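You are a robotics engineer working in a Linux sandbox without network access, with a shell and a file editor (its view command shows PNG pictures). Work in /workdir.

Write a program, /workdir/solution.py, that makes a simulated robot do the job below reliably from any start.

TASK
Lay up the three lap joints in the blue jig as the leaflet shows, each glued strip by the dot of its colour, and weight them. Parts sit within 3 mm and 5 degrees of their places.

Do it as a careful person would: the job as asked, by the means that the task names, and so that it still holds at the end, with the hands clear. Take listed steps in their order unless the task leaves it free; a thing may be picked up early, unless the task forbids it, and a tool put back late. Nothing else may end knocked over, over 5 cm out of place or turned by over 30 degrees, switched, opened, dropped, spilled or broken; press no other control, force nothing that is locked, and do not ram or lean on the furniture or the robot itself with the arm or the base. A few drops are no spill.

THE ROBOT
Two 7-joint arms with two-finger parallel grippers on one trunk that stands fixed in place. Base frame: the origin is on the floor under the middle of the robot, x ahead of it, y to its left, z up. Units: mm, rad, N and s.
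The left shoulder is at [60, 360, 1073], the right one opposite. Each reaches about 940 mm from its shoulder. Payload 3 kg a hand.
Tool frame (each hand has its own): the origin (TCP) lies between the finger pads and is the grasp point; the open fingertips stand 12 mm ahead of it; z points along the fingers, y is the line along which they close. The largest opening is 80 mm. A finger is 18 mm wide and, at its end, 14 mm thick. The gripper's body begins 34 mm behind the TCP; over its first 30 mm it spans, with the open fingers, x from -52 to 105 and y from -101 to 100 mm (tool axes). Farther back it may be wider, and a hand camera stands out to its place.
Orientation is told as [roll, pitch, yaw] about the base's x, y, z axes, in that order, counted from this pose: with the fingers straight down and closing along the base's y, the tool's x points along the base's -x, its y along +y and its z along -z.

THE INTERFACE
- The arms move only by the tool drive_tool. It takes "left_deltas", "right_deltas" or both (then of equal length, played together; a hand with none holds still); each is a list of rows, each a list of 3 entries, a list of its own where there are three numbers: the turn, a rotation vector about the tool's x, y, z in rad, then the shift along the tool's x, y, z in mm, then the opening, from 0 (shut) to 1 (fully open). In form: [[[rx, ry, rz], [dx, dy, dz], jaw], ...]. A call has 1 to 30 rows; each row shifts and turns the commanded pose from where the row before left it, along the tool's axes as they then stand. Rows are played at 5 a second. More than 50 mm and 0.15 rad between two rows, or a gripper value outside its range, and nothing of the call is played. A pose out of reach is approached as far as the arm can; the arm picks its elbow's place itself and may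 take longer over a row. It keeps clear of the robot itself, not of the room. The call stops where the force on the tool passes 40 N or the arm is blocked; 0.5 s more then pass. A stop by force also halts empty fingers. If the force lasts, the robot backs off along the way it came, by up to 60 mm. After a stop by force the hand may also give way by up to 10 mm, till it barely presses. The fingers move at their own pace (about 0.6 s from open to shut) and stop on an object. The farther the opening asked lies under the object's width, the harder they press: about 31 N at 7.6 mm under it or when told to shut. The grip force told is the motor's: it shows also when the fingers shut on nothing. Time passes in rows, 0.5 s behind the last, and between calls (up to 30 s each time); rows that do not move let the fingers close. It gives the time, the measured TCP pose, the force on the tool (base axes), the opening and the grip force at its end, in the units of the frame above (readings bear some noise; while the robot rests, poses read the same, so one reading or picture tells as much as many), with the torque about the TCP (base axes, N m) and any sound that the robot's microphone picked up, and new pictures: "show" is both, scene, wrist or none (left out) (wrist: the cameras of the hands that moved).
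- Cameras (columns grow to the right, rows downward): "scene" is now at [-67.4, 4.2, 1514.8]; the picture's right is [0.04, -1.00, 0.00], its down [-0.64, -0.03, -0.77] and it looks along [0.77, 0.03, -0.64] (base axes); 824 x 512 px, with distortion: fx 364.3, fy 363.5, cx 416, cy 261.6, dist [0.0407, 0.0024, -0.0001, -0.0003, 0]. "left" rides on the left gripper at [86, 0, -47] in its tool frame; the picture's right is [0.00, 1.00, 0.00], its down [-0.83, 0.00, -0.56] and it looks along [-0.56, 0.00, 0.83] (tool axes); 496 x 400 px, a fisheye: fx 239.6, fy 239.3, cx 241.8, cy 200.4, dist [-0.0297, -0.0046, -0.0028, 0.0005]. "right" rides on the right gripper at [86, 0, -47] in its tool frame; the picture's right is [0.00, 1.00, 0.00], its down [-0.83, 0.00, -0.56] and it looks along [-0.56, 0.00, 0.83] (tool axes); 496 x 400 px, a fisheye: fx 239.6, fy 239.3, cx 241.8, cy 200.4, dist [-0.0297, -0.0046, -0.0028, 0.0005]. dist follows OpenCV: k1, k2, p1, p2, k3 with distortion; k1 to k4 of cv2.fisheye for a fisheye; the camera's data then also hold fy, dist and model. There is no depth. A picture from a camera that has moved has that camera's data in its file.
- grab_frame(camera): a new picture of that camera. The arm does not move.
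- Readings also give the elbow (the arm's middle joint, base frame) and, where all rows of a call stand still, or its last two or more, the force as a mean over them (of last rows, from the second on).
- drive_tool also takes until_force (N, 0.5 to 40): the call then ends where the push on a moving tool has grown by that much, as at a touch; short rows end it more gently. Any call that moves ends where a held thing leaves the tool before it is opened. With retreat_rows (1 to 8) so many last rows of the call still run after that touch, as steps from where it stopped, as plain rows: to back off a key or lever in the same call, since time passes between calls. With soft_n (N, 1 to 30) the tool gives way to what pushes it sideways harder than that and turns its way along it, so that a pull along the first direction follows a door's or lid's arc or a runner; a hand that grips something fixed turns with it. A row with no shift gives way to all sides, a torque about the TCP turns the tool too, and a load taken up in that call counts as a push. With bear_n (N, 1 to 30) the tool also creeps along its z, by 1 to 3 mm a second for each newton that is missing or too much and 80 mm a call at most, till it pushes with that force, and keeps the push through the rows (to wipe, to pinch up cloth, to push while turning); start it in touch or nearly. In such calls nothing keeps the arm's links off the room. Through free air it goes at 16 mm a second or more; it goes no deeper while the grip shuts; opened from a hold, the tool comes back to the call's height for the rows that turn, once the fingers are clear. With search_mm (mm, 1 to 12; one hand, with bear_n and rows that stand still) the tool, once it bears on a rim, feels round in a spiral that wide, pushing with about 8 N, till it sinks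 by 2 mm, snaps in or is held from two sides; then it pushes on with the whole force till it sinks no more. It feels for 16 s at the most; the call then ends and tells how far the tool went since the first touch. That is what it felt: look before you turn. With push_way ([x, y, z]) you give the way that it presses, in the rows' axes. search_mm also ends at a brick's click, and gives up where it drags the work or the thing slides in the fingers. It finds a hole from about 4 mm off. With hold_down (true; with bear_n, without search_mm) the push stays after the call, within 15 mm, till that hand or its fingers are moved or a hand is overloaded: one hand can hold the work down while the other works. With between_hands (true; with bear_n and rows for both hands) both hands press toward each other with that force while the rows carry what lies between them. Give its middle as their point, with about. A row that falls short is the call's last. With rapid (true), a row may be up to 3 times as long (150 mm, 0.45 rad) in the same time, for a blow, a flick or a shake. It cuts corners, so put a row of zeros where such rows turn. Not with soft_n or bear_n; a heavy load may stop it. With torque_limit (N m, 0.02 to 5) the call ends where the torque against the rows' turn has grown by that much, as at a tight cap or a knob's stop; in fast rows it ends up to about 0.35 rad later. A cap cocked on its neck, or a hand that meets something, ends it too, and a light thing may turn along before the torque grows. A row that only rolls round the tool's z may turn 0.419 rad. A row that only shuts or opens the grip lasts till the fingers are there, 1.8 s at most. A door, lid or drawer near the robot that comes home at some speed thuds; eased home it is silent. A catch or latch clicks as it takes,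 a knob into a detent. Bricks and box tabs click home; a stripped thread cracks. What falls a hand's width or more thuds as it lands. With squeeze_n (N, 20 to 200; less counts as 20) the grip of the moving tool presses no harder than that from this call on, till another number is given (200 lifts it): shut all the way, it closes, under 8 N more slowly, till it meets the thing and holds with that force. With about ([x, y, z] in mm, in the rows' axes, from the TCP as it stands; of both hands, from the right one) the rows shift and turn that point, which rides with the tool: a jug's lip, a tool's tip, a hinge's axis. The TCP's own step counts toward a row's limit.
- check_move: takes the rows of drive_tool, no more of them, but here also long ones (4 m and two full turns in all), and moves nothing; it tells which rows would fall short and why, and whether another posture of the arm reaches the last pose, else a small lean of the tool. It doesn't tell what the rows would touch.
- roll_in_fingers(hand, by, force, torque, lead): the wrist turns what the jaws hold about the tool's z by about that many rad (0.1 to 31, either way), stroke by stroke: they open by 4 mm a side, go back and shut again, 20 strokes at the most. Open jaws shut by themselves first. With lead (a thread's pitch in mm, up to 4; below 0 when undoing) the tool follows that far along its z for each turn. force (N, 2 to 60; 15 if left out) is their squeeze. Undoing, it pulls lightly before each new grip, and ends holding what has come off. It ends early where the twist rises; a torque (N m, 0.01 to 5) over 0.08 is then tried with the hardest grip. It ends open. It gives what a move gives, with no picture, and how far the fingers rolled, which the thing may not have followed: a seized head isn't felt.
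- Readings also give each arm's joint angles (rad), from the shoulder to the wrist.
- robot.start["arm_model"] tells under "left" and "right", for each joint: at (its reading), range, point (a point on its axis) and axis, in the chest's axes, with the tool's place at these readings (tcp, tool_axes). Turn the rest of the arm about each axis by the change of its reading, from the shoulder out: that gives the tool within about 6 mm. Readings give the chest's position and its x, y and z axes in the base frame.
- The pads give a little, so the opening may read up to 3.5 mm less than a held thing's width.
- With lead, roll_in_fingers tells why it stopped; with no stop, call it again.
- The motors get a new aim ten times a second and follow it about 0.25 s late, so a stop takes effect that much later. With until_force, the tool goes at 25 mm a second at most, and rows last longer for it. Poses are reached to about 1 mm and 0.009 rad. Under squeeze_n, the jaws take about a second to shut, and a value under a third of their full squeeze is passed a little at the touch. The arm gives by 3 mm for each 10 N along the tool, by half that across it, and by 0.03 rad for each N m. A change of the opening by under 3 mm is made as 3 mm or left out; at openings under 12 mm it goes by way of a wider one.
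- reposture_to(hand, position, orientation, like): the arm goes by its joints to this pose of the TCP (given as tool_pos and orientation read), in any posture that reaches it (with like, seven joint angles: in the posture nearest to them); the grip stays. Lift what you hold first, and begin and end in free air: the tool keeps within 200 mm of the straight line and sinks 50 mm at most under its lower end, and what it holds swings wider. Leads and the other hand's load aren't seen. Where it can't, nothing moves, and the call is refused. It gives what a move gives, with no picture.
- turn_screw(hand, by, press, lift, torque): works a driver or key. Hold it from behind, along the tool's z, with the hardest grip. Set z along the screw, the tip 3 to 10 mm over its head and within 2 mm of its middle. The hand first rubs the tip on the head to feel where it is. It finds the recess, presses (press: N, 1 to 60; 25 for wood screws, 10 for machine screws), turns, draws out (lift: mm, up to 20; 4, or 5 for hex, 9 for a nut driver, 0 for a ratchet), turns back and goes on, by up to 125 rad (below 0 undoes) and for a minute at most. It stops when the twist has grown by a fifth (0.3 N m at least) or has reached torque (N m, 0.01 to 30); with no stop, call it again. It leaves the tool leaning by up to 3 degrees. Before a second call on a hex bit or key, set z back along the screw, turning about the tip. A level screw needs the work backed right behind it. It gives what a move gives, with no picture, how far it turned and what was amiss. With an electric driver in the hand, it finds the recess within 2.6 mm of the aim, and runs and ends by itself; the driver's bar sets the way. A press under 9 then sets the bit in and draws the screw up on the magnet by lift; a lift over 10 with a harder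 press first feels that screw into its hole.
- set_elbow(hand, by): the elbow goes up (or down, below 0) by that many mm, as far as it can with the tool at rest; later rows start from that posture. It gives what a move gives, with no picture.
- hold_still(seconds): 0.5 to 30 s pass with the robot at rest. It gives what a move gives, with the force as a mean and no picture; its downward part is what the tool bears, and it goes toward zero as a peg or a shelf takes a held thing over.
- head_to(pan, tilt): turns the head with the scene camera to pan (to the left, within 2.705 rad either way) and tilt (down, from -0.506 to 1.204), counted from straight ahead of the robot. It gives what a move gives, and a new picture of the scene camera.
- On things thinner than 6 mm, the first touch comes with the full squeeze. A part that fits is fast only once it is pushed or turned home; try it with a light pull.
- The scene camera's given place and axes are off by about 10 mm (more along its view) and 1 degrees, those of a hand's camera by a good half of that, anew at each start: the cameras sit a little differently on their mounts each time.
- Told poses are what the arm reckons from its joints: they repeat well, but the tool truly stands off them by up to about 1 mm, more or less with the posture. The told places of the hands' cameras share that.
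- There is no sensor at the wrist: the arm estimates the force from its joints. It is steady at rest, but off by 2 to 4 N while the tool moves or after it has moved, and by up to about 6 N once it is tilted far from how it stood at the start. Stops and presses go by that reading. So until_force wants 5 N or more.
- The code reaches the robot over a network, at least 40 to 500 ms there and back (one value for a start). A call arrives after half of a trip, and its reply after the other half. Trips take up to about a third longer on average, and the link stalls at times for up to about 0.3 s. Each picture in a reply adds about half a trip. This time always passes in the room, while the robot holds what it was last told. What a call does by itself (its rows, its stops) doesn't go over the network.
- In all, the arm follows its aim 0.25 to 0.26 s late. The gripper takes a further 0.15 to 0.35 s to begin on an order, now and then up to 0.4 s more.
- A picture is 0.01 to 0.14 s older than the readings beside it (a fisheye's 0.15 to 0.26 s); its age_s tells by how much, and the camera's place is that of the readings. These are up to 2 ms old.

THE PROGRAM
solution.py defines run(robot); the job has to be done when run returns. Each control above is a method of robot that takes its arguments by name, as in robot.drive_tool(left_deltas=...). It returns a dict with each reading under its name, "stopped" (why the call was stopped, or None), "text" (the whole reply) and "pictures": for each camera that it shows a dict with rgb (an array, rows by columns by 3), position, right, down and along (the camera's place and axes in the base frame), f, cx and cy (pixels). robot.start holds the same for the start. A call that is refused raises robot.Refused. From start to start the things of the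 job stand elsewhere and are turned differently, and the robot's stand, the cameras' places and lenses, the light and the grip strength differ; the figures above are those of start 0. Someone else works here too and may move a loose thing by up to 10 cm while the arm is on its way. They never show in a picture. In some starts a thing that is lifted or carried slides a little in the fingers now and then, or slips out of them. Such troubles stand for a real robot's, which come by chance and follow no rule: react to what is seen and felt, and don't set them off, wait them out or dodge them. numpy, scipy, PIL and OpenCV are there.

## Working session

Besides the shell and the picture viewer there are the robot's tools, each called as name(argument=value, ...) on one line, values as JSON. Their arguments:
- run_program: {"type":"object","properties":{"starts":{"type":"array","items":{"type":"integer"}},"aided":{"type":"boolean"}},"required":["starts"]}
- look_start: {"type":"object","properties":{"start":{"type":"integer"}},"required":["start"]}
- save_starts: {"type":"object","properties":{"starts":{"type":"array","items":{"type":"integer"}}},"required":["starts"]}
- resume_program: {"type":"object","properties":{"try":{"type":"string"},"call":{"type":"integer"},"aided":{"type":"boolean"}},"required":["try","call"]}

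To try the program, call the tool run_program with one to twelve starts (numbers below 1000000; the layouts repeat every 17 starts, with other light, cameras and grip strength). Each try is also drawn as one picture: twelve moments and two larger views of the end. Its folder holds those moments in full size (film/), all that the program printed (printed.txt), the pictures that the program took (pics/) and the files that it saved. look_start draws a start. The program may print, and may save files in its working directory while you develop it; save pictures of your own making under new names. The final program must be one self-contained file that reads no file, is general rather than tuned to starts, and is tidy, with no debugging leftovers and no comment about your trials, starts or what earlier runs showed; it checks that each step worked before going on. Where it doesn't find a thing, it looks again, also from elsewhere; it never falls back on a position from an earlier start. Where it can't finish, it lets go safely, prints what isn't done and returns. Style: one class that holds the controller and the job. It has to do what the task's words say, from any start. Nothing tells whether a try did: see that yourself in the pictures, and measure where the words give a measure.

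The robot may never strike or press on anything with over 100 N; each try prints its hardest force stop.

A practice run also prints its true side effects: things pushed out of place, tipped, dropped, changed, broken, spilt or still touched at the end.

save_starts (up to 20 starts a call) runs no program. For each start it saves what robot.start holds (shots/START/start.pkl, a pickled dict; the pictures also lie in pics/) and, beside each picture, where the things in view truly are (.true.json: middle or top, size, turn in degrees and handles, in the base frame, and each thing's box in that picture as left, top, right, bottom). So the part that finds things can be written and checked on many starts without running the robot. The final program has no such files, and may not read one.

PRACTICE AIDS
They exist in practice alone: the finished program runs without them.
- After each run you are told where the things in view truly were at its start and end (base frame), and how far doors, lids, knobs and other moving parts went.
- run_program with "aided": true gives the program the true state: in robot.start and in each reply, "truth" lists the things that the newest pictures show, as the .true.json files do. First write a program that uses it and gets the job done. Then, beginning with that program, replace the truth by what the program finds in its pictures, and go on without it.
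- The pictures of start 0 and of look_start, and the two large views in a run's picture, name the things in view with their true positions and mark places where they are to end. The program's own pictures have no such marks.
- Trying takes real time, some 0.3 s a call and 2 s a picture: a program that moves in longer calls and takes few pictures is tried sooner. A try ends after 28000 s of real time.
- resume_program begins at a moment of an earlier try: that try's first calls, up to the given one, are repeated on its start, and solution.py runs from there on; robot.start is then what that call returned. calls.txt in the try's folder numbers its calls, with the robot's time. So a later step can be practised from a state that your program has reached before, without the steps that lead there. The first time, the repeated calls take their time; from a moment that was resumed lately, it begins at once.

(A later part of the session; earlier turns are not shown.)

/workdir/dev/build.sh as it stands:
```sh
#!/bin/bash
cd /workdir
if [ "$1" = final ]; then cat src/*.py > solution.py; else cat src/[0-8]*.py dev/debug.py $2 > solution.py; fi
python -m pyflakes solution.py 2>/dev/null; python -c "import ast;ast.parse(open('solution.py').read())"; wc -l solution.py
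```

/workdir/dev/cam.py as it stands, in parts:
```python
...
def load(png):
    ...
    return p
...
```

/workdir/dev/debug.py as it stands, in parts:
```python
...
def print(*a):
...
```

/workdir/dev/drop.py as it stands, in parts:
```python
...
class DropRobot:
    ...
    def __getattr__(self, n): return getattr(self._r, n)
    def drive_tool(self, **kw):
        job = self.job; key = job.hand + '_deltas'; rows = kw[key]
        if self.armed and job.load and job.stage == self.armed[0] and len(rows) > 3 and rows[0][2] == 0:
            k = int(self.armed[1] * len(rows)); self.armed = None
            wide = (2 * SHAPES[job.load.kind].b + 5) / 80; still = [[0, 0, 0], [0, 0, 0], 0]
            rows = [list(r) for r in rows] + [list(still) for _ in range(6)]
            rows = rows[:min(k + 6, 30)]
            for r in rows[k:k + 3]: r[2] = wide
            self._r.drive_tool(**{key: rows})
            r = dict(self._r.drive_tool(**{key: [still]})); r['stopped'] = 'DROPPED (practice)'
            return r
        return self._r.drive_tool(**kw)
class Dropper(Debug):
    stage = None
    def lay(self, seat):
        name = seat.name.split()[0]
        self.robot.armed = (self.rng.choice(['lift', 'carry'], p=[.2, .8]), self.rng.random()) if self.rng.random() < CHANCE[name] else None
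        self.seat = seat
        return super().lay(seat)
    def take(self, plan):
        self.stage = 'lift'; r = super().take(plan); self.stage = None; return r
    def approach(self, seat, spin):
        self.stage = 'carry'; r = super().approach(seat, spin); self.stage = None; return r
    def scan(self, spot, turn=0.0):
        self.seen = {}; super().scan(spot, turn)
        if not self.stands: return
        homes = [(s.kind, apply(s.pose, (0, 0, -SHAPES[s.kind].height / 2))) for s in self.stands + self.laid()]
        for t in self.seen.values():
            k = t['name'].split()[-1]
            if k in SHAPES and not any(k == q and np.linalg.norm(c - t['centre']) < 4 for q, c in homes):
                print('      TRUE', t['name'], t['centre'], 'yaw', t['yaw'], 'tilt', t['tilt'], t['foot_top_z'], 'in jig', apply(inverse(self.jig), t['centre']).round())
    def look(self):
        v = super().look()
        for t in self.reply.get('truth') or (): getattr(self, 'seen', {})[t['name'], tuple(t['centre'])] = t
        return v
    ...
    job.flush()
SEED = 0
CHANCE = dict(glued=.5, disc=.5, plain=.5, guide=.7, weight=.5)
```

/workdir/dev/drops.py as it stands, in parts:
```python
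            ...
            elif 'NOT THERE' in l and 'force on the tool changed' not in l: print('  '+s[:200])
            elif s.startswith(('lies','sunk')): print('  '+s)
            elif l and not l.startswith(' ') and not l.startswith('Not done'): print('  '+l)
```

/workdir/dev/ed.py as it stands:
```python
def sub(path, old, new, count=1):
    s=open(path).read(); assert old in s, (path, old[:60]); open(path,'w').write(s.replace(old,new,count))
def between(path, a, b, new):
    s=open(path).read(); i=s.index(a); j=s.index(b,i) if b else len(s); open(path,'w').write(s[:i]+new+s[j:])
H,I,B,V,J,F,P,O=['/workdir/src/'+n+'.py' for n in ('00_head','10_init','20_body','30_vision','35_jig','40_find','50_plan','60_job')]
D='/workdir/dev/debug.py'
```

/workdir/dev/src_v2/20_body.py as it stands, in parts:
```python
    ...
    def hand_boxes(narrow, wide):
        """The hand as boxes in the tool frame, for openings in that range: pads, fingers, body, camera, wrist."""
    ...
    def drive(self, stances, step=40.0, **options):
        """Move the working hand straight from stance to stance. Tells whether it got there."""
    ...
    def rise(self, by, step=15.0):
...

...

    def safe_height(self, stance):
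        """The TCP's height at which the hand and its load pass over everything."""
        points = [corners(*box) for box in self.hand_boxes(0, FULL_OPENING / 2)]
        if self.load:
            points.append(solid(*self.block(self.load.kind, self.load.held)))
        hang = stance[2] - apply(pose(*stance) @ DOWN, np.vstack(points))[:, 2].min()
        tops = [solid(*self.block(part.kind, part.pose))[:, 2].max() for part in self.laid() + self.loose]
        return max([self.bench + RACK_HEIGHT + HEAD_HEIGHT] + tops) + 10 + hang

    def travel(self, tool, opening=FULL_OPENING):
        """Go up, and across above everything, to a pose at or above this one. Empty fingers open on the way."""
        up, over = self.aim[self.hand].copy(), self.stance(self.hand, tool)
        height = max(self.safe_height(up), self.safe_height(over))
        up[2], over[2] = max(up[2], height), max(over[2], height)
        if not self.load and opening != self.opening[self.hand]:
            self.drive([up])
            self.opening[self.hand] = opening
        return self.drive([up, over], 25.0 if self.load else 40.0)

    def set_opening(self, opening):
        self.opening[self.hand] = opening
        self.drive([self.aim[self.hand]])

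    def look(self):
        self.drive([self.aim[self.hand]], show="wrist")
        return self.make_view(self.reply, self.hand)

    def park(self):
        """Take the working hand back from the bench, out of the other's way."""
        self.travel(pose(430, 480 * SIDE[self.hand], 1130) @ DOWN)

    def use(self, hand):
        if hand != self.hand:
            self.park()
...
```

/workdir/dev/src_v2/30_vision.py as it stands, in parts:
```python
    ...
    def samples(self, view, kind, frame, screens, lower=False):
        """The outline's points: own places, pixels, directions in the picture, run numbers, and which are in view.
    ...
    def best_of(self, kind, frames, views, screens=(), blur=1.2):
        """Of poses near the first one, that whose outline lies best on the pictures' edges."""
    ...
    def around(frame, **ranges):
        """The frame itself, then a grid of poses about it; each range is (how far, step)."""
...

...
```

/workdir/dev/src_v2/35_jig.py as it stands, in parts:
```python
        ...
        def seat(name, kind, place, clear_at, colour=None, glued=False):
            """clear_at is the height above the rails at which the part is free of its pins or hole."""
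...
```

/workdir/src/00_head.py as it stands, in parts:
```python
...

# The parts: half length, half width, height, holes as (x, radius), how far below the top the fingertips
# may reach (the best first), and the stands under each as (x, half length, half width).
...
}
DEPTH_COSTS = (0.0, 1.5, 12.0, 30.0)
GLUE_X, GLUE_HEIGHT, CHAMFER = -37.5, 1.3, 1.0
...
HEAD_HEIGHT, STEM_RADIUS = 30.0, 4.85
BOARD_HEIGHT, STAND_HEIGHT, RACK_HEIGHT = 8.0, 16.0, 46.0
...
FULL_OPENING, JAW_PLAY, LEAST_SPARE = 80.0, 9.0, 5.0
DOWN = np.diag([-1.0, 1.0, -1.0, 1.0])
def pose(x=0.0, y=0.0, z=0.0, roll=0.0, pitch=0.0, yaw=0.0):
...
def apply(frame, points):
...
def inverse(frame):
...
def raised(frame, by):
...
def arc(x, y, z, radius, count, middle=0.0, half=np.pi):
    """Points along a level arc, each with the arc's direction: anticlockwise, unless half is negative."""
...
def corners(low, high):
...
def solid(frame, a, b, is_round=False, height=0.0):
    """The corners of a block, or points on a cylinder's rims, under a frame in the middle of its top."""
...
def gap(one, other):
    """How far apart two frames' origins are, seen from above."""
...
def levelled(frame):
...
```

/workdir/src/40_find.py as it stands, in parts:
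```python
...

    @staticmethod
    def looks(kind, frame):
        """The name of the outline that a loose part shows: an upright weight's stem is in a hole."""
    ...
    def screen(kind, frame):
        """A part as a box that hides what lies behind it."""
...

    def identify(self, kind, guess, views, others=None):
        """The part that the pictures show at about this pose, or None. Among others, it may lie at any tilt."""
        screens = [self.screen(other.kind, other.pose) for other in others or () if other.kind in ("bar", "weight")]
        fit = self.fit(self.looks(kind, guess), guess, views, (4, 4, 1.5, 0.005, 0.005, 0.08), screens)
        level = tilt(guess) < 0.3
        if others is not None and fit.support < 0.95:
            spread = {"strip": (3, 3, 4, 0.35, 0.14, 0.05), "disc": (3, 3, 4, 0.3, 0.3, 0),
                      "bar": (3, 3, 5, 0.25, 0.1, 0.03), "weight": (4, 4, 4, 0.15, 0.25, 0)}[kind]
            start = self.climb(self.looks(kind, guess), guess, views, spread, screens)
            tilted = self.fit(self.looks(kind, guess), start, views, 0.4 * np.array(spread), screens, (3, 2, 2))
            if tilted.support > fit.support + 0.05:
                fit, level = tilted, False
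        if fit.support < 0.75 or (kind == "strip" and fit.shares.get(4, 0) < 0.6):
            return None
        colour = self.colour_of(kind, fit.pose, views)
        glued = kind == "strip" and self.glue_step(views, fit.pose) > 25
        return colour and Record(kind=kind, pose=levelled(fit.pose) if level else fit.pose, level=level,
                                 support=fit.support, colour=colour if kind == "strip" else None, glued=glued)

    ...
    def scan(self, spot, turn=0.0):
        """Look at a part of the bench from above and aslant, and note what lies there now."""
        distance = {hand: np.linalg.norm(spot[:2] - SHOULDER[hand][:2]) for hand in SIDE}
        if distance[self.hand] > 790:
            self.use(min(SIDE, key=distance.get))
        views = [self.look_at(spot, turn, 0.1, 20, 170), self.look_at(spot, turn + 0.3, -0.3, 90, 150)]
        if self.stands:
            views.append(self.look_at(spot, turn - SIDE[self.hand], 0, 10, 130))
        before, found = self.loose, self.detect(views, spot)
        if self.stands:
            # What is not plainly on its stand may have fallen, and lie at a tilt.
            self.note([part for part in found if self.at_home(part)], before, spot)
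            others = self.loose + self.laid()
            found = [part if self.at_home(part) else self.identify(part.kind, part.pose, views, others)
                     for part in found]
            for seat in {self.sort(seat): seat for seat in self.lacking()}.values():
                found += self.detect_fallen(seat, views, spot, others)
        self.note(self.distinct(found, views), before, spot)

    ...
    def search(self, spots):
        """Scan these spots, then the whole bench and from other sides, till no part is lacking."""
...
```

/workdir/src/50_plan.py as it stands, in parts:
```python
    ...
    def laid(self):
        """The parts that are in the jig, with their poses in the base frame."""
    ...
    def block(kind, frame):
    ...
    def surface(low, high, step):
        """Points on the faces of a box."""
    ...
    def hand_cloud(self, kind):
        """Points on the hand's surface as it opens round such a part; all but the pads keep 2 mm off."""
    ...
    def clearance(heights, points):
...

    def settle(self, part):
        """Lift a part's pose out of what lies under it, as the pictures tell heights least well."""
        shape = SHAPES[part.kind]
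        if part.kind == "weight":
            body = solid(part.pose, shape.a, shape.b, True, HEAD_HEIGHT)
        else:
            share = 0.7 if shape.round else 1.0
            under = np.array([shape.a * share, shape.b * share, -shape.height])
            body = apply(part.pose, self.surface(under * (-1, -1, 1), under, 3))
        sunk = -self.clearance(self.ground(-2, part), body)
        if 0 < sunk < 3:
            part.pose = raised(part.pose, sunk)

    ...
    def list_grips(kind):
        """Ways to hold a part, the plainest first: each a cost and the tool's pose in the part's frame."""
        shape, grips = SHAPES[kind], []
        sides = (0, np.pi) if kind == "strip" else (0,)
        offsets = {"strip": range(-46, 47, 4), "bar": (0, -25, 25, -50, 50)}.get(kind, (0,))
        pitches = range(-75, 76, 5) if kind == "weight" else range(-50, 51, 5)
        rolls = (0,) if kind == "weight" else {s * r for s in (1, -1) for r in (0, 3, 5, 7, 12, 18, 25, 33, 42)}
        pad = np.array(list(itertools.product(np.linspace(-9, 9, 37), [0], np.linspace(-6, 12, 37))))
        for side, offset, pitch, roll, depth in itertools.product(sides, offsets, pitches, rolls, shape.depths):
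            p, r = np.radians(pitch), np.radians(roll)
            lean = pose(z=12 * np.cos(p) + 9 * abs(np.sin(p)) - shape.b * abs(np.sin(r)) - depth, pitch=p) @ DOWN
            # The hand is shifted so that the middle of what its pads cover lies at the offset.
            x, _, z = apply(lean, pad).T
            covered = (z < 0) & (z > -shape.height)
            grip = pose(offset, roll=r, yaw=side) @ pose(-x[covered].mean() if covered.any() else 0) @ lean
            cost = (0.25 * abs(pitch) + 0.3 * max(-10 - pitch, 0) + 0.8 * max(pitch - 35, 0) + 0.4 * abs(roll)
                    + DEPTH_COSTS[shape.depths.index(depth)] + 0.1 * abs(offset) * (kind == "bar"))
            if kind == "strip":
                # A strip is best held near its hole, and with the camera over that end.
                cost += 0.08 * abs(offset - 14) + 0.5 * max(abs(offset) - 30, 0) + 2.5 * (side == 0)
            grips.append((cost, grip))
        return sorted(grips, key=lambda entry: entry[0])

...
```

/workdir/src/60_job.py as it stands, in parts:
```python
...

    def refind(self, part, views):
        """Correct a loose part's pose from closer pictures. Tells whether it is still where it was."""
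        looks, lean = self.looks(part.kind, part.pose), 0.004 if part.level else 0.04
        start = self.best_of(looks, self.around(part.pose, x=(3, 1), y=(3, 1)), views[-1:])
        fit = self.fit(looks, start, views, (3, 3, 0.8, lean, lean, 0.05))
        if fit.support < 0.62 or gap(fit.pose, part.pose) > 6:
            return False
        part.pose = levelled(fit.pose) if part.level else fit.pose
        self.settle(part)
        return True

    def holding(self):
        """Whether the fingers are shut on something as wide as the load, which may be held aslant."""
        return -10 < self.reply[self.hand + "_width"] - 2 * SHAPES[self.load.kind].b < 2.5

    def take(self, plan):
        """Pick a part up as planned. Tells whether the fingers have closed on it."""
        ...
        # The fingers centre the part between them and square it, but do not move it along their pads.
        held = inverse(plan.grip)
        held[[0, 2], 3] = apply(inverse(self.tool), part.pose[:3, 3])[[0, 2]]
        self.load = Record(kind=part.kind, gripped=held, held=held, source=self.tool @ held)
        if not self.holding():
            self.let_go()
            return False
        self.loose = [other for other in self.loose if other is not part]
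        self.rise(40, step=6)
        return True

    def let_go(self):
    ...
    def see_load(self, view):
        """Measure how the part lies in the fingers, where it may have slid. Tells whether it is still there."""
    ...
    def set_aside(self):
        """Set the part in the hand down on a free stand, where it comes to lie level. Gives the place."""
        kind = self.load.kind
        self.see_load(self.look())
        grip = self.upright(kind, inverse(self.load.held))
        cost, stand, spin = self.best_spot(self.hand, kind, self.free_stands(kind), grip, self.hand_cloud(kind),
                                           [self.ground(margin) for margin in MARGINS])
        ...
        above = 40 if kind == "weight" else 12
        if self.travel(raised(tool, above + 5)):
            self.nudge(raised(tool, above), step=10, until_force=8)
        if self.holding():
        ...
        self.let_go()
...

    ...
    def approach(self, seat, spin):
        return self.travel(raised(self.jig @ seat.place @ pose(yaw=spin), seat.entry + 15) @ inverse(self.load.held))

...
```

```bash
cd /workdir && grep -H -E '!!slid|held thing' runs/01[23]_start*/log.txt | cut -c1-190; grep -A12 -E "LAY disc of the silver" runs/015_start7/log.txt | cut -c1-200;  grep -B9 -m3 "TAKE FAILED" runs/015_start7/log.txt | grep "   t" | cut -c1-170 | tail -14
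```

```text
runs/012_start20/log.txt:   !!slid v22 [-6.69 -0.61 -2.64 | -0.2 -9.4 0.1]
runs/012_start20/log.txt:   !!slid v25 [-0.46 -0.37 1.33 | -0.2 1.8 -0.0]
runs/012_start20/log.txt:   t449.5 r [668.50 -448.90 895.70 | -0.1 -0.2 77.6] miss [0. 0. 0. 0. 0. 0.] F [-0.7, -0.5, -0.7] w 0.0 sp 192 NOT THERE stopped in row 7 (right hand): the held thi
runs/012_start27/log.txt:   t100.3 l [809.90 120.40 929.30 | 0.0 -5.2 -90.0] miss [0. 0. 0. 0. 0. 0.] F [0.7, -0.1, 1.5] w 0.0 sp 23 NOT THERE stopped in row 16 (left hand): the held thing l
runs/012_start27/log.txt:   t101.0 l [809.80 120.30 929.30 | 0.0 -5.3 -89.9] miss [0. 0. 0. 0. 0. 0.] F [1.4, -0.1, 1.4] w 0.0 sp 23 NOT THERE stopped in row 1 (left hand): the held thing le
runs/013_start35/log.txt:   !!slid v58 [-0.61 -0.46 1.22 | 0.0 -0.4 -0.0]
runs/013_start42/log.txt:   !!slid v30 [-9.97 0.45 -4.20 | -0.1 -13.6 0.3]
runs/013_start43/log.txt:   t394.5 l [697.10 -0.30 929.20 | 0.0 -4.6 -86.9] miss [0. 0. 0. 0. 0. 0.] F [-2.0, -0.2, 1.3] w 0.0 sp 81 NOT THERE stopped in row 14 (left hand): the held thing l
runs/013_start43/log.txt:   !!slid v97 [-4.55 -0.30 -13.64 | 0.2 -2.2 -0.0]
runs/013_start43/log.txt:   !!slid v98 [5.55 0.78 -5.08 | -0.6 3.2 0.0]
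runs/013_start47/log.txt:   t270.1 r [788.20 -345.50 888.00 | -0.3 -9.8 36.0] miss [0. 0. 0. 0. 0. 0.] F [2.5, 0.1, -0.6] w 0.0 sp 107 NOT THERE stopped in row 6 (right hand): the held thing
runs/013_start47/log.txt:   t490.0 l [771.40 151.10 925.90 | 0.1 0.2 -89.3] miss [0. 0. 0. 0. 0. 0.] F [0.7, -0.5, -0.1] w 0.0 sp 63 NOT THERE stopped in row 11 (left hand): the held thing l
runs/013_start48/log.txt:   t279.6 r [624.50 143.00 860.90 | 0.0 -0.0 87.8] miss [0. 0. 0. 0. 0. 0.] F [-0.6, -1.2, -1.3] w 24.1 sp 51 NOT THERE stopped in row 2 (right hand): the held thing
== LAY disc of the silver joint
  TAKE right cost 41.3 grip [-2.74 0.00 11.62 | 0.0 15.0 0.0] spins 174 162 part [709.45 -299.07 840.79 | 0.7 2.2 1.1]
   t452.2 r [712.80 -299.80 929.90 | -0.4 12.9 175.4] miss [ 0.2 -0.4 -0.2  0.6  1.7  7.8] F [1.5, 0.9, -0.2] w 32.6 sp 194  
    v64 fit disc [709.90 -299.13 840.68 | 0.3 1.6 1.0] d [0.45 0.93 -0.09 | -0.3 -0.5 0.0] sup 0.63 [0.6 0.6]
   t456.5 r [712.80 -300.20 875.10 | -0.1 13.1 175.1] miss [ 0.2 -0.8  0.  -3.2 -3.   2.8] F [1.2, 1.1, 0.8] w 32.6 sp 196  
    v65 fit disc [710.13 -299.14 840.85 | 0.6 2.4 1.0] d [-2.78 -1.01 0.18 | 0.3 0.8 -0.0] sup 0.38 [0.4 0.3]
  TAKE FAILED
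   t459.2 r [712.80 -300.20 930.10 | -0.1 13.1 175.1] miss [ 0.2 -0.8  0.2 -3.2 -3.   2.8] F [0.5, 1.0, -0.1] w 32.6 sp 194  
   t465.8 r [690.30 -299.50 1000.30 | 0.1 5.8 0.1] miss [ 0.8 -0.4  0.6  1.   1.   2. ] F [2.0, 0.3, -0.5] w 79.9 sp 135  
   t469.4 r [624.20 -326.10 979.50 | 0.2 -17.4 17.4] miss [ 0.7 -0.4 -0.2  4.  -4.   4. ] F [1.3, 0.6, 0.1] w 79.9 sp 291  
   t473.3 r [704.80 -307.60 959.20 | 0.1 -0.2 57.6] miss [ 0.7 -0.1 -0.5  2.  -3.   6. ] F [0.5, 0.1, -0.2] w 79.9 sp 153  
  detect [ 709.45 -299.07] v68 11.0s lacking []
      disc None False [709.45 -299.03 840.78 | 0.0 0.0 -0.0] sup 1.00 True
   t452.2 r [712.80 -299.80 929.90 | -0.4 12.9 175.4] miss [ 0.2 -0.4 -0.2  0.6  1.7  7.8] F [1.5, 0.9, -0.2] w 32.6 sp 194  
   t456.5 r [712.80 -300.20 875.10 | -0.1 13.1 175.1] miss [ 0.2 -0.8  0.  -3.2 -3.   2.8] F [1.2, 1.1, 0.8] w 32.6 sp 196  
   t489.5 r [704.90 -307.90 959.40 | 0.0 -0.2 57.5] miss [ 0.8 -0.4 -0.3  0.  -3.   4. ] F [0.8, 0.0, 0.1] w 79.9 sp 153  
   t495.1 r [712.60 -300.00 929.50 | -0.3 10.0 174.1] miss [ 0.9 -0.7 -0.  -6.  -0.5  2.3] F [1.7, 1.0, 0.0] w 33.3 sp 184  
   t527.5 r [704.90 -307.70 959.40 | 0.2 -0.0 57.5] miss [ 0.9 -0.3 -0.3  3.   0.   3. ] F [1.0, -0.1, -0.6] w 79.9 sp 152  
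   t532.8 r [712.40 -299.00 930.40 | 1.4 9.0 174.4] miss [ 0.7  0.2 -0.1 -1.5  1.4  4.2] F [0.6, -0.4, 0.2] w 33.7 sp 180  
```

```bash
cd /workdir && cat > dev/e1.py <<'EOF'
exec(open('/workdir/dev/ed.py').read())
between(B,'    def safe_height(self','    def set_opening','''    def safe_height(self, stance):
        """The TCP's height at which the hand and its load pass over everything."""
        points = [corners(*box) for box in self.hand_boxes(0, FULL_OPENING / 2)]
        if self.load:
            points.append(solid(*self.block(self.load.kind, self.load.held)))
        hang = stance[2] - apply(pose(*stance) @ DOWN, np.vstack(points))[:, 2].min()
        tops = [solid(*self.block(part.kind, part.pose))[:, 2].max() for part in self.laid() + self.loose]
        return max([self.bench + RACK_HEIGHT + HEAD_HEIGHT] + tops) + 10 + hang

    def travel(self, tool, opening=FULL_OPENING):
        """Go up, and across above everything, to a pose at or above this one. Empty fingers open on the way."""
        up, over = self.aim[self.hand].copy(), self.stance(self.hand, tool)
        height = max(self.safe_height(up), self.safe_height(over))
        up[2], over[2] = max(up[2], height), max(over[2], height)
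        if not self.load and opening != self.opening[self.hand]:
            self.drive([up])
            self.opening[self.hand] = opening
        return self.drive([up, over], 25.0 if self.load else 40.0)

    def carry(self, tool):
        """Take the load to a pose at or above this one, in a low arc that keeps clear of everything."""
        start, end = self.aim[self.hand], self.stance(self.hand, tool)
        count = int(max(np.linalg.norm((end - start)[:2]) / 18, np.abs(end - start)[3:].sum() / 0.11)) + 2
        way, ground = np.linspace(start, end, count), self.ground(8)
        clouds = ((self.hand_cloud(self.load.kind), 6),
                  (apply(self.load.held, self.body(self.load.kind)), SHAPES[self.load.kind].headroom))
        least = [stance[2] + max(room - self.clearance(ground, apply(pose(*stance) @ DOWN, cloud)) for cloud, room in clouds)
                 for stance in way]
        least = maximum_filter(np.maximum(least, way[:, 2] * (np.arange(count) % (count - 1) == 0)), 3)
        way[:, 2] = np.minimum(np.maximum.accumulate(least), np.maximum.accumulate(least[::-1])[::-1])
        return self.rise(way[0, 2] - start[2], step=6) and self.drive(way[1:], 25.0)

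''')
between(H,'# The parts: half','DEPTH_COSTS','''# The parts: half length, half width, height, holes as (x, radius), how far below the top the fingertips may reach
# (the best first), the stands under each as (x, half length, half width), and the room kept under it on the way.
SHAPES = {
    "strip": Record(a=50.0, b=12.5, height=2.0, round=False, holes=[(37.5, 3.5)],
                    depths=(7.6, 5.4, 3.4, 1.8), stands=[(0, 35, 6)], headroom=14.0),
    "disc": Record(a=12.0, b=12.0, height=2.5, round=True, holes=[(0.0, 3.7)],
                   depths=(8.0, 5.8, 3.8, 2.3), stands=[(0, 5.5, 5.5)], headroom=10.0),
    "bar": Record(a=100.0, b=13.0, height=10.0, round=False,
                  holes=[(-88.0, 5.6), (-50.0, 6.6), (0.0, 6.6), (50.0, 6.6), (88.0, 5.6)],
                  depths=(14.0, 7.6, 4.0), stands=[(-70, 5, 11), (70, 5, 11)], headroom=14.0),
    "weight": Record(a=14.5, b=14.5, height=66.0, round=True, holes=[],
                     depths=(26.0, 20.0, 14.0), stands=[], headroom=20.0),
}
''')
between(P,'    def settle(self','    @staticmethod\n    def fingertips','''    @classmethod
    def body(cls, kind):
        """Points on a part's surface, in its own frame."""
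        shape = SHAPES[kind]
        if not shape.round:
            return cls.surface(np.array([-shape.a, -shape.b, -shape.height]), np.array([shape.a, shape.b, 0]), 4)
        return np.vstack([arc(0, 0, -z, shape.a if z <= HEAD_HEIGHT else STEM_RADIUS, 16)[:, :3]
                          for z in np.linspace(0, shape.height, int(shape.height / 6) + 1 + (kind == "disc"))])

    def settle(self, part):
        """Lift a part's pose out of what lies under it, as the pictures tell heights least well."""
        sunk = -self.clearance(self.ground(-2, part), apply(part.pose, self.body(part.kind)))
        if 0 < sunk < 3:
            part.pose = raised(part.pose, sunk)

''')
sub(O,'''        self.rise(40, step=6)
        return True
''','''        return True
''')
sub(O,'return self.travel(raised(self.jig @ seat.place @ pose(yaw=spin), seat.entry + 15) @ inverse(self.load.held))','return self.carry(raised(self.jig @ seat.place @ pose(yaw=spin), seat.entry + 12) @ inverse(self.load.held))')
sub(O,'if self.travel(raised(tool, above + 5)):','if self.carry(raised(tool, above + 5)):')
sub(O,'''        kind = self.load.kind
        self.see_load(self.look())
''','''        kind = self.load.kind
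        self.carry(self.tool)
        self.see_load(self.look())
''')
between(O,'    def refind(self','    def holding','''    def refind(self, part, views):
        """Correct a loose part's pose from closer pictures. Tells whether it may still be where it was."""
        looks, lean = self.looks(part.kind, part.pose), 0.004 if part.level else 0.04
        screens = self.clutter([other for other in self.laid() + self.loose if other is not part])
        if self.samples(views[-1], looks, part.pose, screens)[-1].mean() < 0.35:
            return True
        start = self.best_of(looks, self.around(part.pose, x=(3, 1), y=(3, 1)), views[-1:], screens)
        fit = self.fit(looks, start, views, (3, 3, 0.8, lean, lean, 0.05), screens)
        if fit.support < 0.62 or gap(fit.pose, part.pose) > 6:
            return False
        part.pose = levelled(fit.pose) if part.level else fit.pose
        self.settle(part)
        return True

''')
sub(F,'    def identify(self','''    def clutter(self, parts):
        """The tall things that may hide a part: the weights' rack, and of these parts the bar and the weights."""
        racks = [(frame, np.array([-a, -b, -RACK_HEIGHT]), np.array([a, b, 0.0]))
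                 for frame, a, b, *_ in self.fixtures if frame[2, 3] > self.bench + 40]
        return racks + [self.screen(part.kind, part.pose) for part in parts if part.kind in ("bar", "weight")]

    def identify(self''')
sub(F,'screens = [self.screen(other.kind, other.pose) for other in others or () if other.kind in ("bar", "weight")]','screens = [] if others is None else self.clutter(others)')
sub(P,'"bar": (0, -25, 25, -50, 50)','"bar": (0, -25, 25, -50, 50, -70, 70, -90, 90)')

X='/workdir/dev/drop.py'
between(X,'    def drive_tool','class Dropper','''    def drive_tool(self, **kw):
        job = self.job; key = job.hand + '_deltas'; rows = kw[key]
        if job.stage: job.stage += 1
        if self.armed and job.load and job.stage == self.armed[0]:
            k = int(self.armed[1] * len(rows)); self.armed = None
            wide = (2 * SHAPES[job.load.kind].b + 4) / 80; still = [[0, 0, 0], [0, 0, 0], 0]
            rows = [list(r) for r in rows] + [list(still) for _ in range(6)]
            rows = rows[:min(k + 6, 30)]
            for r in rows[max(k - 1, 0):k + 3]: r[2] = wide
            self._r.drive_tool(**{key: rows})
            r = dict(self._r.drive_tool(**{key: [still]})); r['stopped'] = 'DROPPED (practice)'
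            return r
        return self._r.drive_tool(**kw)
''')
between(X,'    def lay(self','    def scan(self','''    def lay(self, seat):
        name = seat.name.split()[0]
        self.robot.armed = (self.rng.choice([2, 3], p=[.15, .85]), self.rng.random()) if self.rng.random() < CHANCE[name] else None
        self.seat = seat; self.scans = 0
        if seat.kind == 'weight' and not any(p.kind == 'bar' for p in self.laid()): return
        try:
            return super().lay(seat)
        except RuntimeError as e:
            print(' GAVE UP', e); self.seats = [s for s in self.seats if s is not seat]
            if self.load and self.holding(): self.set_aside()
            self.load = None
    def approach(self, seat, spin):
        self.stage = 1; r = super().approach(seat, spin); self.stage = None; return r
''')
sub(X,'''        self.seen = {}; super().scan(spot, turn)
''','''        if self.stands:
            self.scans += 1
            if self.scans > SCANS: raise RuntimeError('too many scans')
        self.seen = {}; super().scan(spot, turn)
''')
sub(X,'SEED = 0\nCHANCE = dict(glued=.5, disc=.5, plain=.5, guide=.7, weight=.5)','SEED = 0\nSCANS = 3\nCHANCE = dict(glued=.8, disc=.8, plain=.8, guide=.6, weight=.9)')
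sub('/workdir/dev/drops.py',"elif s.startswith(('lies','sunk')):","elif s.startswith(('lies','GAVE','sunk F')):")
EOF
python dev/e1.py; dev/build.sh dev dev/drop.py
```

```text
1490 solution.py
```

run_program(starts=[0,1,6], aided=true)

```text
start 0: the program ran to its end; ended at 1110 s after 490 calls; force stops 0; side effects: none; picture: runs/016_start0/film.png
truly, at the start (base frame, mm): bonding jig middle [710.0, 50.0, 864.0], turned -90.0 degrees; glued aluminium strip middle [789.0, 281.0, 847.0], turned -88.0 degrees; spacer disc middle [723.0, -200.0, 847.0], turned -98.0 degrees; plain aluminium strip middle [786.0, 401.0, 847.0], turned -88.0 degrees; plunger weight middle [789.0, -209.0, 873.0], turned -98.0 degrees; glued copper strip middle [670.0, 397.0, 847.0], turned -88.0 degrees; spacer disc middle [716.0, -254.0, 847.0], turned -98.0 degrees; plain copper strip middle [731.0, 279.0, 847.0], turned -88.0 degrees; plunger weight middle [781.0, -263.0, 873.0], turned -98.0 degrees; glued laminate strip middle [728.0, 399.0, 847.0], turned -88.0 degrees; spacer disc middle [708.0, -309.0, 847.0], turned -98.0 degrees; plain laminate strip middle [673.0, 277.0, 847.0], turned -88.0 degrees; plunger weight middle [773.0, -318.0, 873.0], turned -98.0 degrees; guide bar middle [656.0, -246.0, 851.0], turned -98.0 degrees; parts board middle [723.0, 339.0, 838.0], turned -88.0 degrees; parts board middle [712.0, -254.0, 853.0], turned -98.0 degrees
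truly, at the end (base frame, mm): bonding jig middle [710.0, 50.0, 864.0], turned -90.0 degrees; glued aluminium strip middle [660.0, 94.0, 856.0], turned -91.0 degrees; plain aluminium strip middle [659.0, 6.0, 858.0], turned -90.0 degrees; plunger weight middle [709.0, 49.0, 892.0], turned -110.0 degrees; glued copper strip middle [710.0, 94.0, 855.0], turned -90.0 degrees; plain copper strip middle [711.0, 6.0, 858.0], turned -90.0 degrees; plunger weight middle [685.0, -12.0, 864.0], turned 0.0 degrees; glued laminate strip middle [760.0, 6.0, 857.0], turned 89.0 degrees; plain laminate strip middle [699.0, 197.0, 843.0], turned -89.0 degrees; plunger weight middle [759.0, 50.0, 890.0], turned -95.0 degrees; guide bar middle [710.0, 50.0, 885.0], turned -180.0 degrees; small dumbbell middle [675.0, -549.0, 875.0], turned -90.0 degrees; small dumbbell middle [675.0, -603.0, 875.0], turned -90.0 degrees; small dumbbell middle [675.0, -657.0, 875.0], turned -90.0 degrees; ageing tube middle [754.0, -549.0, 888.0], turned -90.0 degrees; ageing tube middle [754.0, -603.0, 888.0], turned -90.0 degrees
truly, parts that move: second island drawer slides from 0 (shut) to 360 (open) mm: 0 at the start, 0 to 0 on the way, 0 at the end
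The three lap joints are laid up and weighted.

start 1: the program ran to its end; ended at 769 s after 306 calls; force stops 0; side effects: none; picture: runs/016_start1/film.png
truly, at the start (base frame, mm): bonding jig middle [710.0, 0.0, 864.0], turned -90.0 degrees; glued aluminium strip middle [771.0, 260.0, 847.0], turned -82.0 degrees; spacer disc middle [737.0, -214.0, 847.0], turned -91.0 degrees; plain aluminium strip middle [754.0, 379.0, 847.0], turned -82.0 degrees; plunger weight middle [803.0, -215.0, 873.0], turned -91.0 degrees; glued copper strip middle [640.0, 363.0, 847.0], turned -82.0 degrees; spacer disc middle [736.0, -269.0, 847.0], turned -91.0 degrees; plain copper strip middle [714.0, 252.0, 847.0], turned -82.0 degrees; plunger weight middle [802.0, -270.0, 873.0], turned -91.0 degrees; glued laminate strip middle [697.0, 371.0, 847.0], turned -82.0 degrees; spacer disc middle [735.0, -324.0, 847.0], turned -91.0 degrees; plain laminate strip middle [656.0, 244.0, 847.0], turned -82.0 degrees; plunger weight middle [801.0, -325.0, 873.0], turned -91.0 degrees; guide bar middle [676.0, -268.0, 851.0], turned -91.0 degrees; parts board middle [699.0, 311.0, 838.0], turned -82.0 degrees; parts board middle [732.0, -269.0, 853.0], turned -91.0 degrees
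truly, at the end (base frame, mm): bonding jig middle [710.0, 0.0, 864.0], turned -90.0 degrees; glued aluminium strip middle [660.0, 44.0, 855.0], turned -90.0 degrees; spacer disc middle [760.0, -82.0, 855.0], turned 41.0 degrees; plain aluminium strip middle [773.0, 380.0, 839.0], turned -82.0 degrees; plunger weight middle [709.0, 0.0, 890.0], turned -112.0 degrees; glued copper strip middle [710.0, 44.0, 855.0], turned -90.0 degrees; spacer disc middle [710.0, -82.0, 855.0], turned -12.0 degrees; plain copper strip middle [714.0, 252.0, 847.0], turned -82.0 degrees; plunger weight middle [760.0, 0.0, 887.0], turned -66.0 degrees; glued laminate strip middle [728.0, 238.0, 849.0], turned -84.0 degrees; spacer disc middle [752.0, -234.0, 839.0], turned -69.0 degrees; plain laminate strip middle [656.0, 244.0, 847.0], turned -82.0 degrees; plunger weight middle [747.0, -74.0, 868.0], turned -78.0 degrees; guide bar middle [709.0, 0.0, 885.0], turned 180.0 degrees; small dumbbell middle [675.0, -599.0, 875.0], turned -90.0 degrees; small dumbbell middle [675.0, -653.0, 875.0], turned -90.0 degrees
truly, parts that move: second island drawer slides from 0 (shut) to 360 (open) mm: 0 at the start, 0 to 0 on the way, 0 at the end
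The three lap joints are laid up and weighted.

start 6: the program ran to its end; ended at 1173 s after 461 calls; force stops 0; side effects: none; picture: runs/016_start6/film.png
truly, at the start (base frame, mm): bonding jig middle [710.0, -50.0, 864.0], turned -90.0 degrees; glued aluminium strip middle [743.0, 158.0, 847.0], turned -106.0 degrees; spacer disc middle [684.0, -306.0, 847.0], turned -89.0 degrees; plain aluminium strip middle [775.0, 273.0, 847.0], turned -106.0 degrees; plunger weight middle [750.0, -306.0, 873.0], turned -89.0 degrees; glued copper strip middle [664.0, 305.0, 847.0], turned -106.0 degrees; spacer disc middle [684.0, -361.0, 847.0], turned -89.0 degrees; plain copper strip middle [687.0, 174.0, 847.0], turned -106.0 degrees; plunger weight middle [750.0, -361.0, 873.0], turned -89.0 degrees; glued laminate strip middle [720.0, 289.0, 847.0], turned -106.0 degrees; spacer disc middle [685.0, -416.0, 847.0], turned -89.0 degrees; plain laminate strip middle [631.0, 189.0, 847.0], turned -106.0 degrees; plunger weight middle [751.0, -416.0, 873.0], turned -89.0 degrees; guide bar middle [624.0, -362.0, 851.0], turned -89.0 degrees; parts board middle [680.0, -361.0, 853.0], turned -89.0 degrees; parts board middle [697.0, 233.0, 838.0], turned -106.0 degrees
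truly, at the end (base frame, mm): bonding jig middle [710.0, -50.0, 864.0], turned -90.0 degrees; glued aluminium strip middle [660.0, -6.0, 855.0], turned -90.0 degrees; spacer disc middle [710.0, -132.0, 855.0], turned -5.0 degrees; plain aluminium strip middle [791.0, 265.0, 843.0], turned -106.0 degrees; plunger weight middle [857.0, -143.0, 845.0], turned -173.0 degrees; glued copper strip middle [675.0, 226.0, 839.0], turned -113.0 degrees; spacer disc middle [660.0, -132.0, 855.0], turned -7.0 degrees; plain copper strip middle [687.0, 169.0, 847.0], turned -106.0 degrees; plunger weight middle [760.0, -50.0, 890.0], turned -67.0 degrees; glued laminate strip middle [760.0, -7.0, 855.0], turned -90.0 degrees; spacer disc middle [687.0, -388.0, 839.0], turned -89.0 degrees; plain laminate strip middle [631.0, 185.0, 847.0], turned -105.0 degrees; plunger weight middle [659.0, -51.0, 890.0], turned -174.0 degrees; guide bar middle [709.0, -50.0, 885.0], turned -180.0 degrees; small dumbbell middle [675.0, -649.0, 875.0], turned -90.0 degrees; parts board middle [680.0, -362.0, 853.0], turned -89.0 degrees
truly, parts that move: second island drawer slides from 0 (shut) to 360 (open) mm: 0 at the start, 0 to 0 on the way, 0 at the end
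The three lap joints are laid up and weighted.
```

```bash
cd /workdir; cat > dev/drops.py <<'EOF'
import sys,re,glob,os,numpy as np
runs=[r for a in sys.argv[1:] if a[0]!='-' for r in sorted(glob.glob(f'/workdir/runs/{a}*'),key=lambda r:int(r.split('start')[1]))]
num=lambda s:[float(x) for x in re.findall(r'-?\d+\.?\d*',s)]
tot={}
for run in runs:
    print('##',os.path.basename(run)); old=set()
    for sec in re.split(r'\n(?=== LAY)',open(f'{run}/log.txt').read())[1:]:
        if not re.search('DROPPED|FAILED|held thing|!!set|!!seek|!!insp|Stopped|Traceback|GAVE',sec): continue
        L=sec.split('\n'); out=[L[0][7:].replace('of the ','').replace('on the ','').replace(' joint','').replace(' strip','')+':']; kind=[k for k in('strip','disc','bar','weight') if k in L[0]][0]; first=True
        for i,l in enumerate(L[1:],1):
            s=l.strip()
            if 'DROPPED' in l or 'held thing' in l: out.append('drop')
            elif s.startswith('TAKE F'): out.append('TAKEFAIL')
            elif s.startswith('TAKE'):
                n=num(s)
                if not first: out.append(f'take(c{n[0]:.0f} o{n[1]:.0f} z{n[3]:.1f} r{n[4]:.0f} p{n[5]:.0f})')
                first=False
            elif s.startswith('detect'):
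                v=re.search(r' v(\d+) (\S+)',s); found=[]; true=[]
                for m in L[i+1:]:
                    m=m.strip()
                    if m.startswith('TRUE'): true.append((m[5:m.index('[')].replace('laminate','green').replace('copper','orange').replace('aluminium','silver'),num(m)))
                    elif m.startswith(('strip ','disc ','bar ','weight ')): found.append((m.split('[')[0],num(m)))
                    else: break
                t=f'SCAN v{v[1]}'; used=set()
                for name,n in true:
                    hit=[k for k,(fn,f) in enumerate(found) if fn.split()[0]==name.split()[-1] and np.linalg.norm(np.array(f[:3])-n[:3])<(38 if 'weight' in name else 7)]
                    used|=set(hit); key=(name,tuple(np.rint(np.array(n[:3])/4)))
                    if key not in old or (not hit and name.split()[-1]==kind):
                        t+=f' <{name.replace(" strip ","").split()[-1] if "strip" not in name else name[:-7]} jig({n[7]:.0f},{n[8]:.0f}) z{n[2]:.0f} t{n[4]:.0f} '+(f'seen {found[hit[0]][1][6]:.2f}' if hit else 'UNSEEN')+'>'
                    old.add(key)
                if len(found)>len(used): t+=f' false{len(found)-len(used)}'
                out.append(t)
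            elif s.startswith('!!') and 'no plan' not in s: out.append(s[2:40].split(' [')[0])
            elif 'NOT THERE' in l and 'force on the tool changed' not in l: out.append('STOP('+s.split('NOT THERE')[1][:100]+')')
            elif s.startswith(('lies','sunk F','DRAG')): out.append(s[:40])
            elif s.startswith('GAVE'): out.append('GAVEUP '+('scans' if 'scans' in s else 'noplan' if 'no part' in s else s))
            elif l and not l.startswith((' ','Not done','The three')): out.append(l)
        ok='GAVE' not in sec and 'Stopped' not in sec; tot.setdefault(kind,[]).append(ok)
        if not ok or '-a' in sys.argv: print('  ',' '.join(out))
print({k:f'{sum(v)}/{len(v)}' for k,v in tot.items()})
EOF
python dev/drops.py 016 -a
```

```text
## 016_start0
   glued green: drop SCAN v17 <glued green jig(-171,54) z839 t173 seen 0.94> SCAN v20 SCAN v23 GAVEUP scans
   glued orange: drop SCAN v28 <glued orange jig(-339,-37) z847 t0 seen 0.98> take(c10 o-6 z6.6 r0 p-0) lies 1.0
   glued silver: drop SCAN v39 <glued silver jig(-183,48) z841 t0 seen 0.96> <glued green jig(-172,54) z838 t180 UNSEEN> false4 take(c12 o-42 z6.6 r0 p-0) set aside slid v42 SCAN v45 false3 take(c2 o14 z4.4 r0 p-0) lies 1.0
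   disc orange: drop SCAN v63 <disc jig(140,4) z831 t0 seen 1.00> false2 take(c5 o-1 z5.4 r0 p-10) lies 1.0
   disc silver: drop SCAN v74 <disc jig(99,-33) z851 t30 seen 0.88> take(c15 o-2 z8.1 r0 p-15) lies 1.2
   plain green: drop take(c46 o-28 z11.0 r5 p15) set aside SCAN v88 <plain orange jig(-228,19) z847 t0 UNSEEN> <plain green jig(-146,-9) z843 t4 seen 0.89> take(c7 o13 z5.1 r0 p-5) lies 1.9
   plain orange: drop SCAN v99 <plain orange jig(-207,17) z847 t0 seen 1.00> take(c40 o-3 z11.6 r0 p-10) lies 0.9
   plain silver: drop SCAN v110 <plain silver jig(-343,73) z847 t0 seen 0.95> false4 take(c9 o14 z4.4 r0 p-0) lies 0.8
   guide bar: drop SCAN v122 <bar jig(283,-51) z851 t0 seen 0.88> false4 take(c2 o0 z-2.7 r-3 p-0) lies 0.6
   weight green: drop SCAN v133 false4 take(c3 o-1 z-12.6 r0 p-10) lies 1.9
   weight orange: drop SCAN v147 <weight jig(63,-25) z864 t90 seen 0.84> false3 take(c0 o0 z-14.0 r0 p-0) lies 1.3
   weight silver: GAVEUP noplan
## 016_start1
   glued green: drop SCAN v25 <glued green jig(-238,18) z849 t0 seen 0.97> false3 SCAN v28 false3 SCAN v31 false1 GAVEUP scans
   glued silver: drop take(c17 o46 z4.4 r0 p-0) lies 1.0
   disc green: drop SCAN v55 <plain silver jig(-380,63) z839 t0 UNSEEN> <disc jig(234,42) z839 t0 seen 0.96> false2 take(c3 o0 z4.0 r0 p-0) lies 0.6
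   disc orange: drop SCAN v66 false3 take(c7 o-1 z5.4 r0 p-10) lies 0.7
   disc silver: GAVEUP noplan
   plain green: GAVEUP noplan
   plain orange: GAVEUP noplan
   plain silver: GAVEUP noplan
   weight green: drop SCAN v83 <weight jig(74,37) z868 t108 seen 0.77> false1 take(c1 o-0 z-13.3 r0 p-5) lies 2.9
   weight orange: drop SCAN v98 <weight jig(150,65) z863 t0 seen 0.77> <weight jig(-1,50) z887 t0 UNSEEN> false1 take(c0 o0 z-14.0 r0 p-0) lies 1.4
   weight silver: GAVEUP noplan
## 016_start6
   glued green: drop SCAN v17 <glued green jig(-136,38) z853 t4 seen 1.00> false1 take(c41 o-25 z10.9 r0 p5) set aside take(c9 o7 z7.3 r-3 p-10) TAKEFAIL SCAN v24 take(c3 o18 z4.4 r0 p-0) lies 1.4
   glued orange: drop SCAN v36 <glued orange jig(-280,-34) z839 t0 seen 0.99> false2 take(c10 o11 z7.3 r0 p-5) TAKEFAIL SCAN v41 take(c38 o15 z10.9 r0 p5) drop SCAN v46 false1 take(c18 o11 z7.3 r0 p-5) TAKEFAIL GAVEUP scans
   glued silver: drop SCAN v53 <glued silver jig(-185,21) z847 t0 seen 0.99> <glued orange jig(-276,-37) z839 t0 seen 0.99> false3 take(c22 o-1 z5.8 r7 p-5) lies 1.3
   disc green: GAVEUP noplan
   disc orange: drop take(c34 o0 z9.7 r0 p-0) lies 0.5
   disc silver: drop SCAN v72 <glued orange jig(-276,-35) z839 t0 seen 0.99> <disc jig(272,-42) z839 t0 seen 0.95> <disc jig(338,-23) z839 t0 seen 1.00> false2 take(c33 o0 z9.7 r0 p-0) lies 0.2
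   plain green: GAVEUP noplan
   plain orange: GAVEUP noplan
   plain silver: drop take(c35 o17 z6.6 r-12 p5) TAKEFAIL SCAN v84 <plain silver jig(-316,81) z843 t20 UNSEEN> false2 GAVEUP noplan
   guide bar: drop SCAN v89 <bar jig(141,-34) z851 t6 seen 0.90> false2 take(c2 o0 z4.4 r0 p-0) slid v92 lies 0.8
   weight green: drop SCAN v101 <weight jig(195,-59) z845 t90 seen 0.78> false1 take(c0 o0 z-14.0 r0 p-0) lies 1.6
   weight orange: drop SCAN v113 <weight jig(93,147) z845 t90 UNSEEN> false1 SCAN v116 <weight jig(93,147) z845 t90 UNSEEN> false1 SCAN v119 false3 take(c3 o-0 z-13.3 r0 p-5) TAKEFAIL GAVEUP scans
   weight silver: TAKEFAIL SCAN v124 false3 take(c15 o-2 z-11.1 r0 p-30) TAKEFAIL SCAN v128 <weight jig(93,147) z845 t90 UNSEEN> false3 take(c29 o-2 z-11.7 r0 p-55) drop SCAN v133 <weight jig(93,147) z845 t90 UNSEEN> <weight jig(193,-53) z845 t90 seen 0.82> false2 take(c29 o-2 z-11.7 r0 p-55) sunk False 31.8 31.8 sunk False 31.7 31.7 lies 1.1
{'strip': '8/17', 'disc': '6/8', 'bar': '2/2', 'weight': '6/9'}
```

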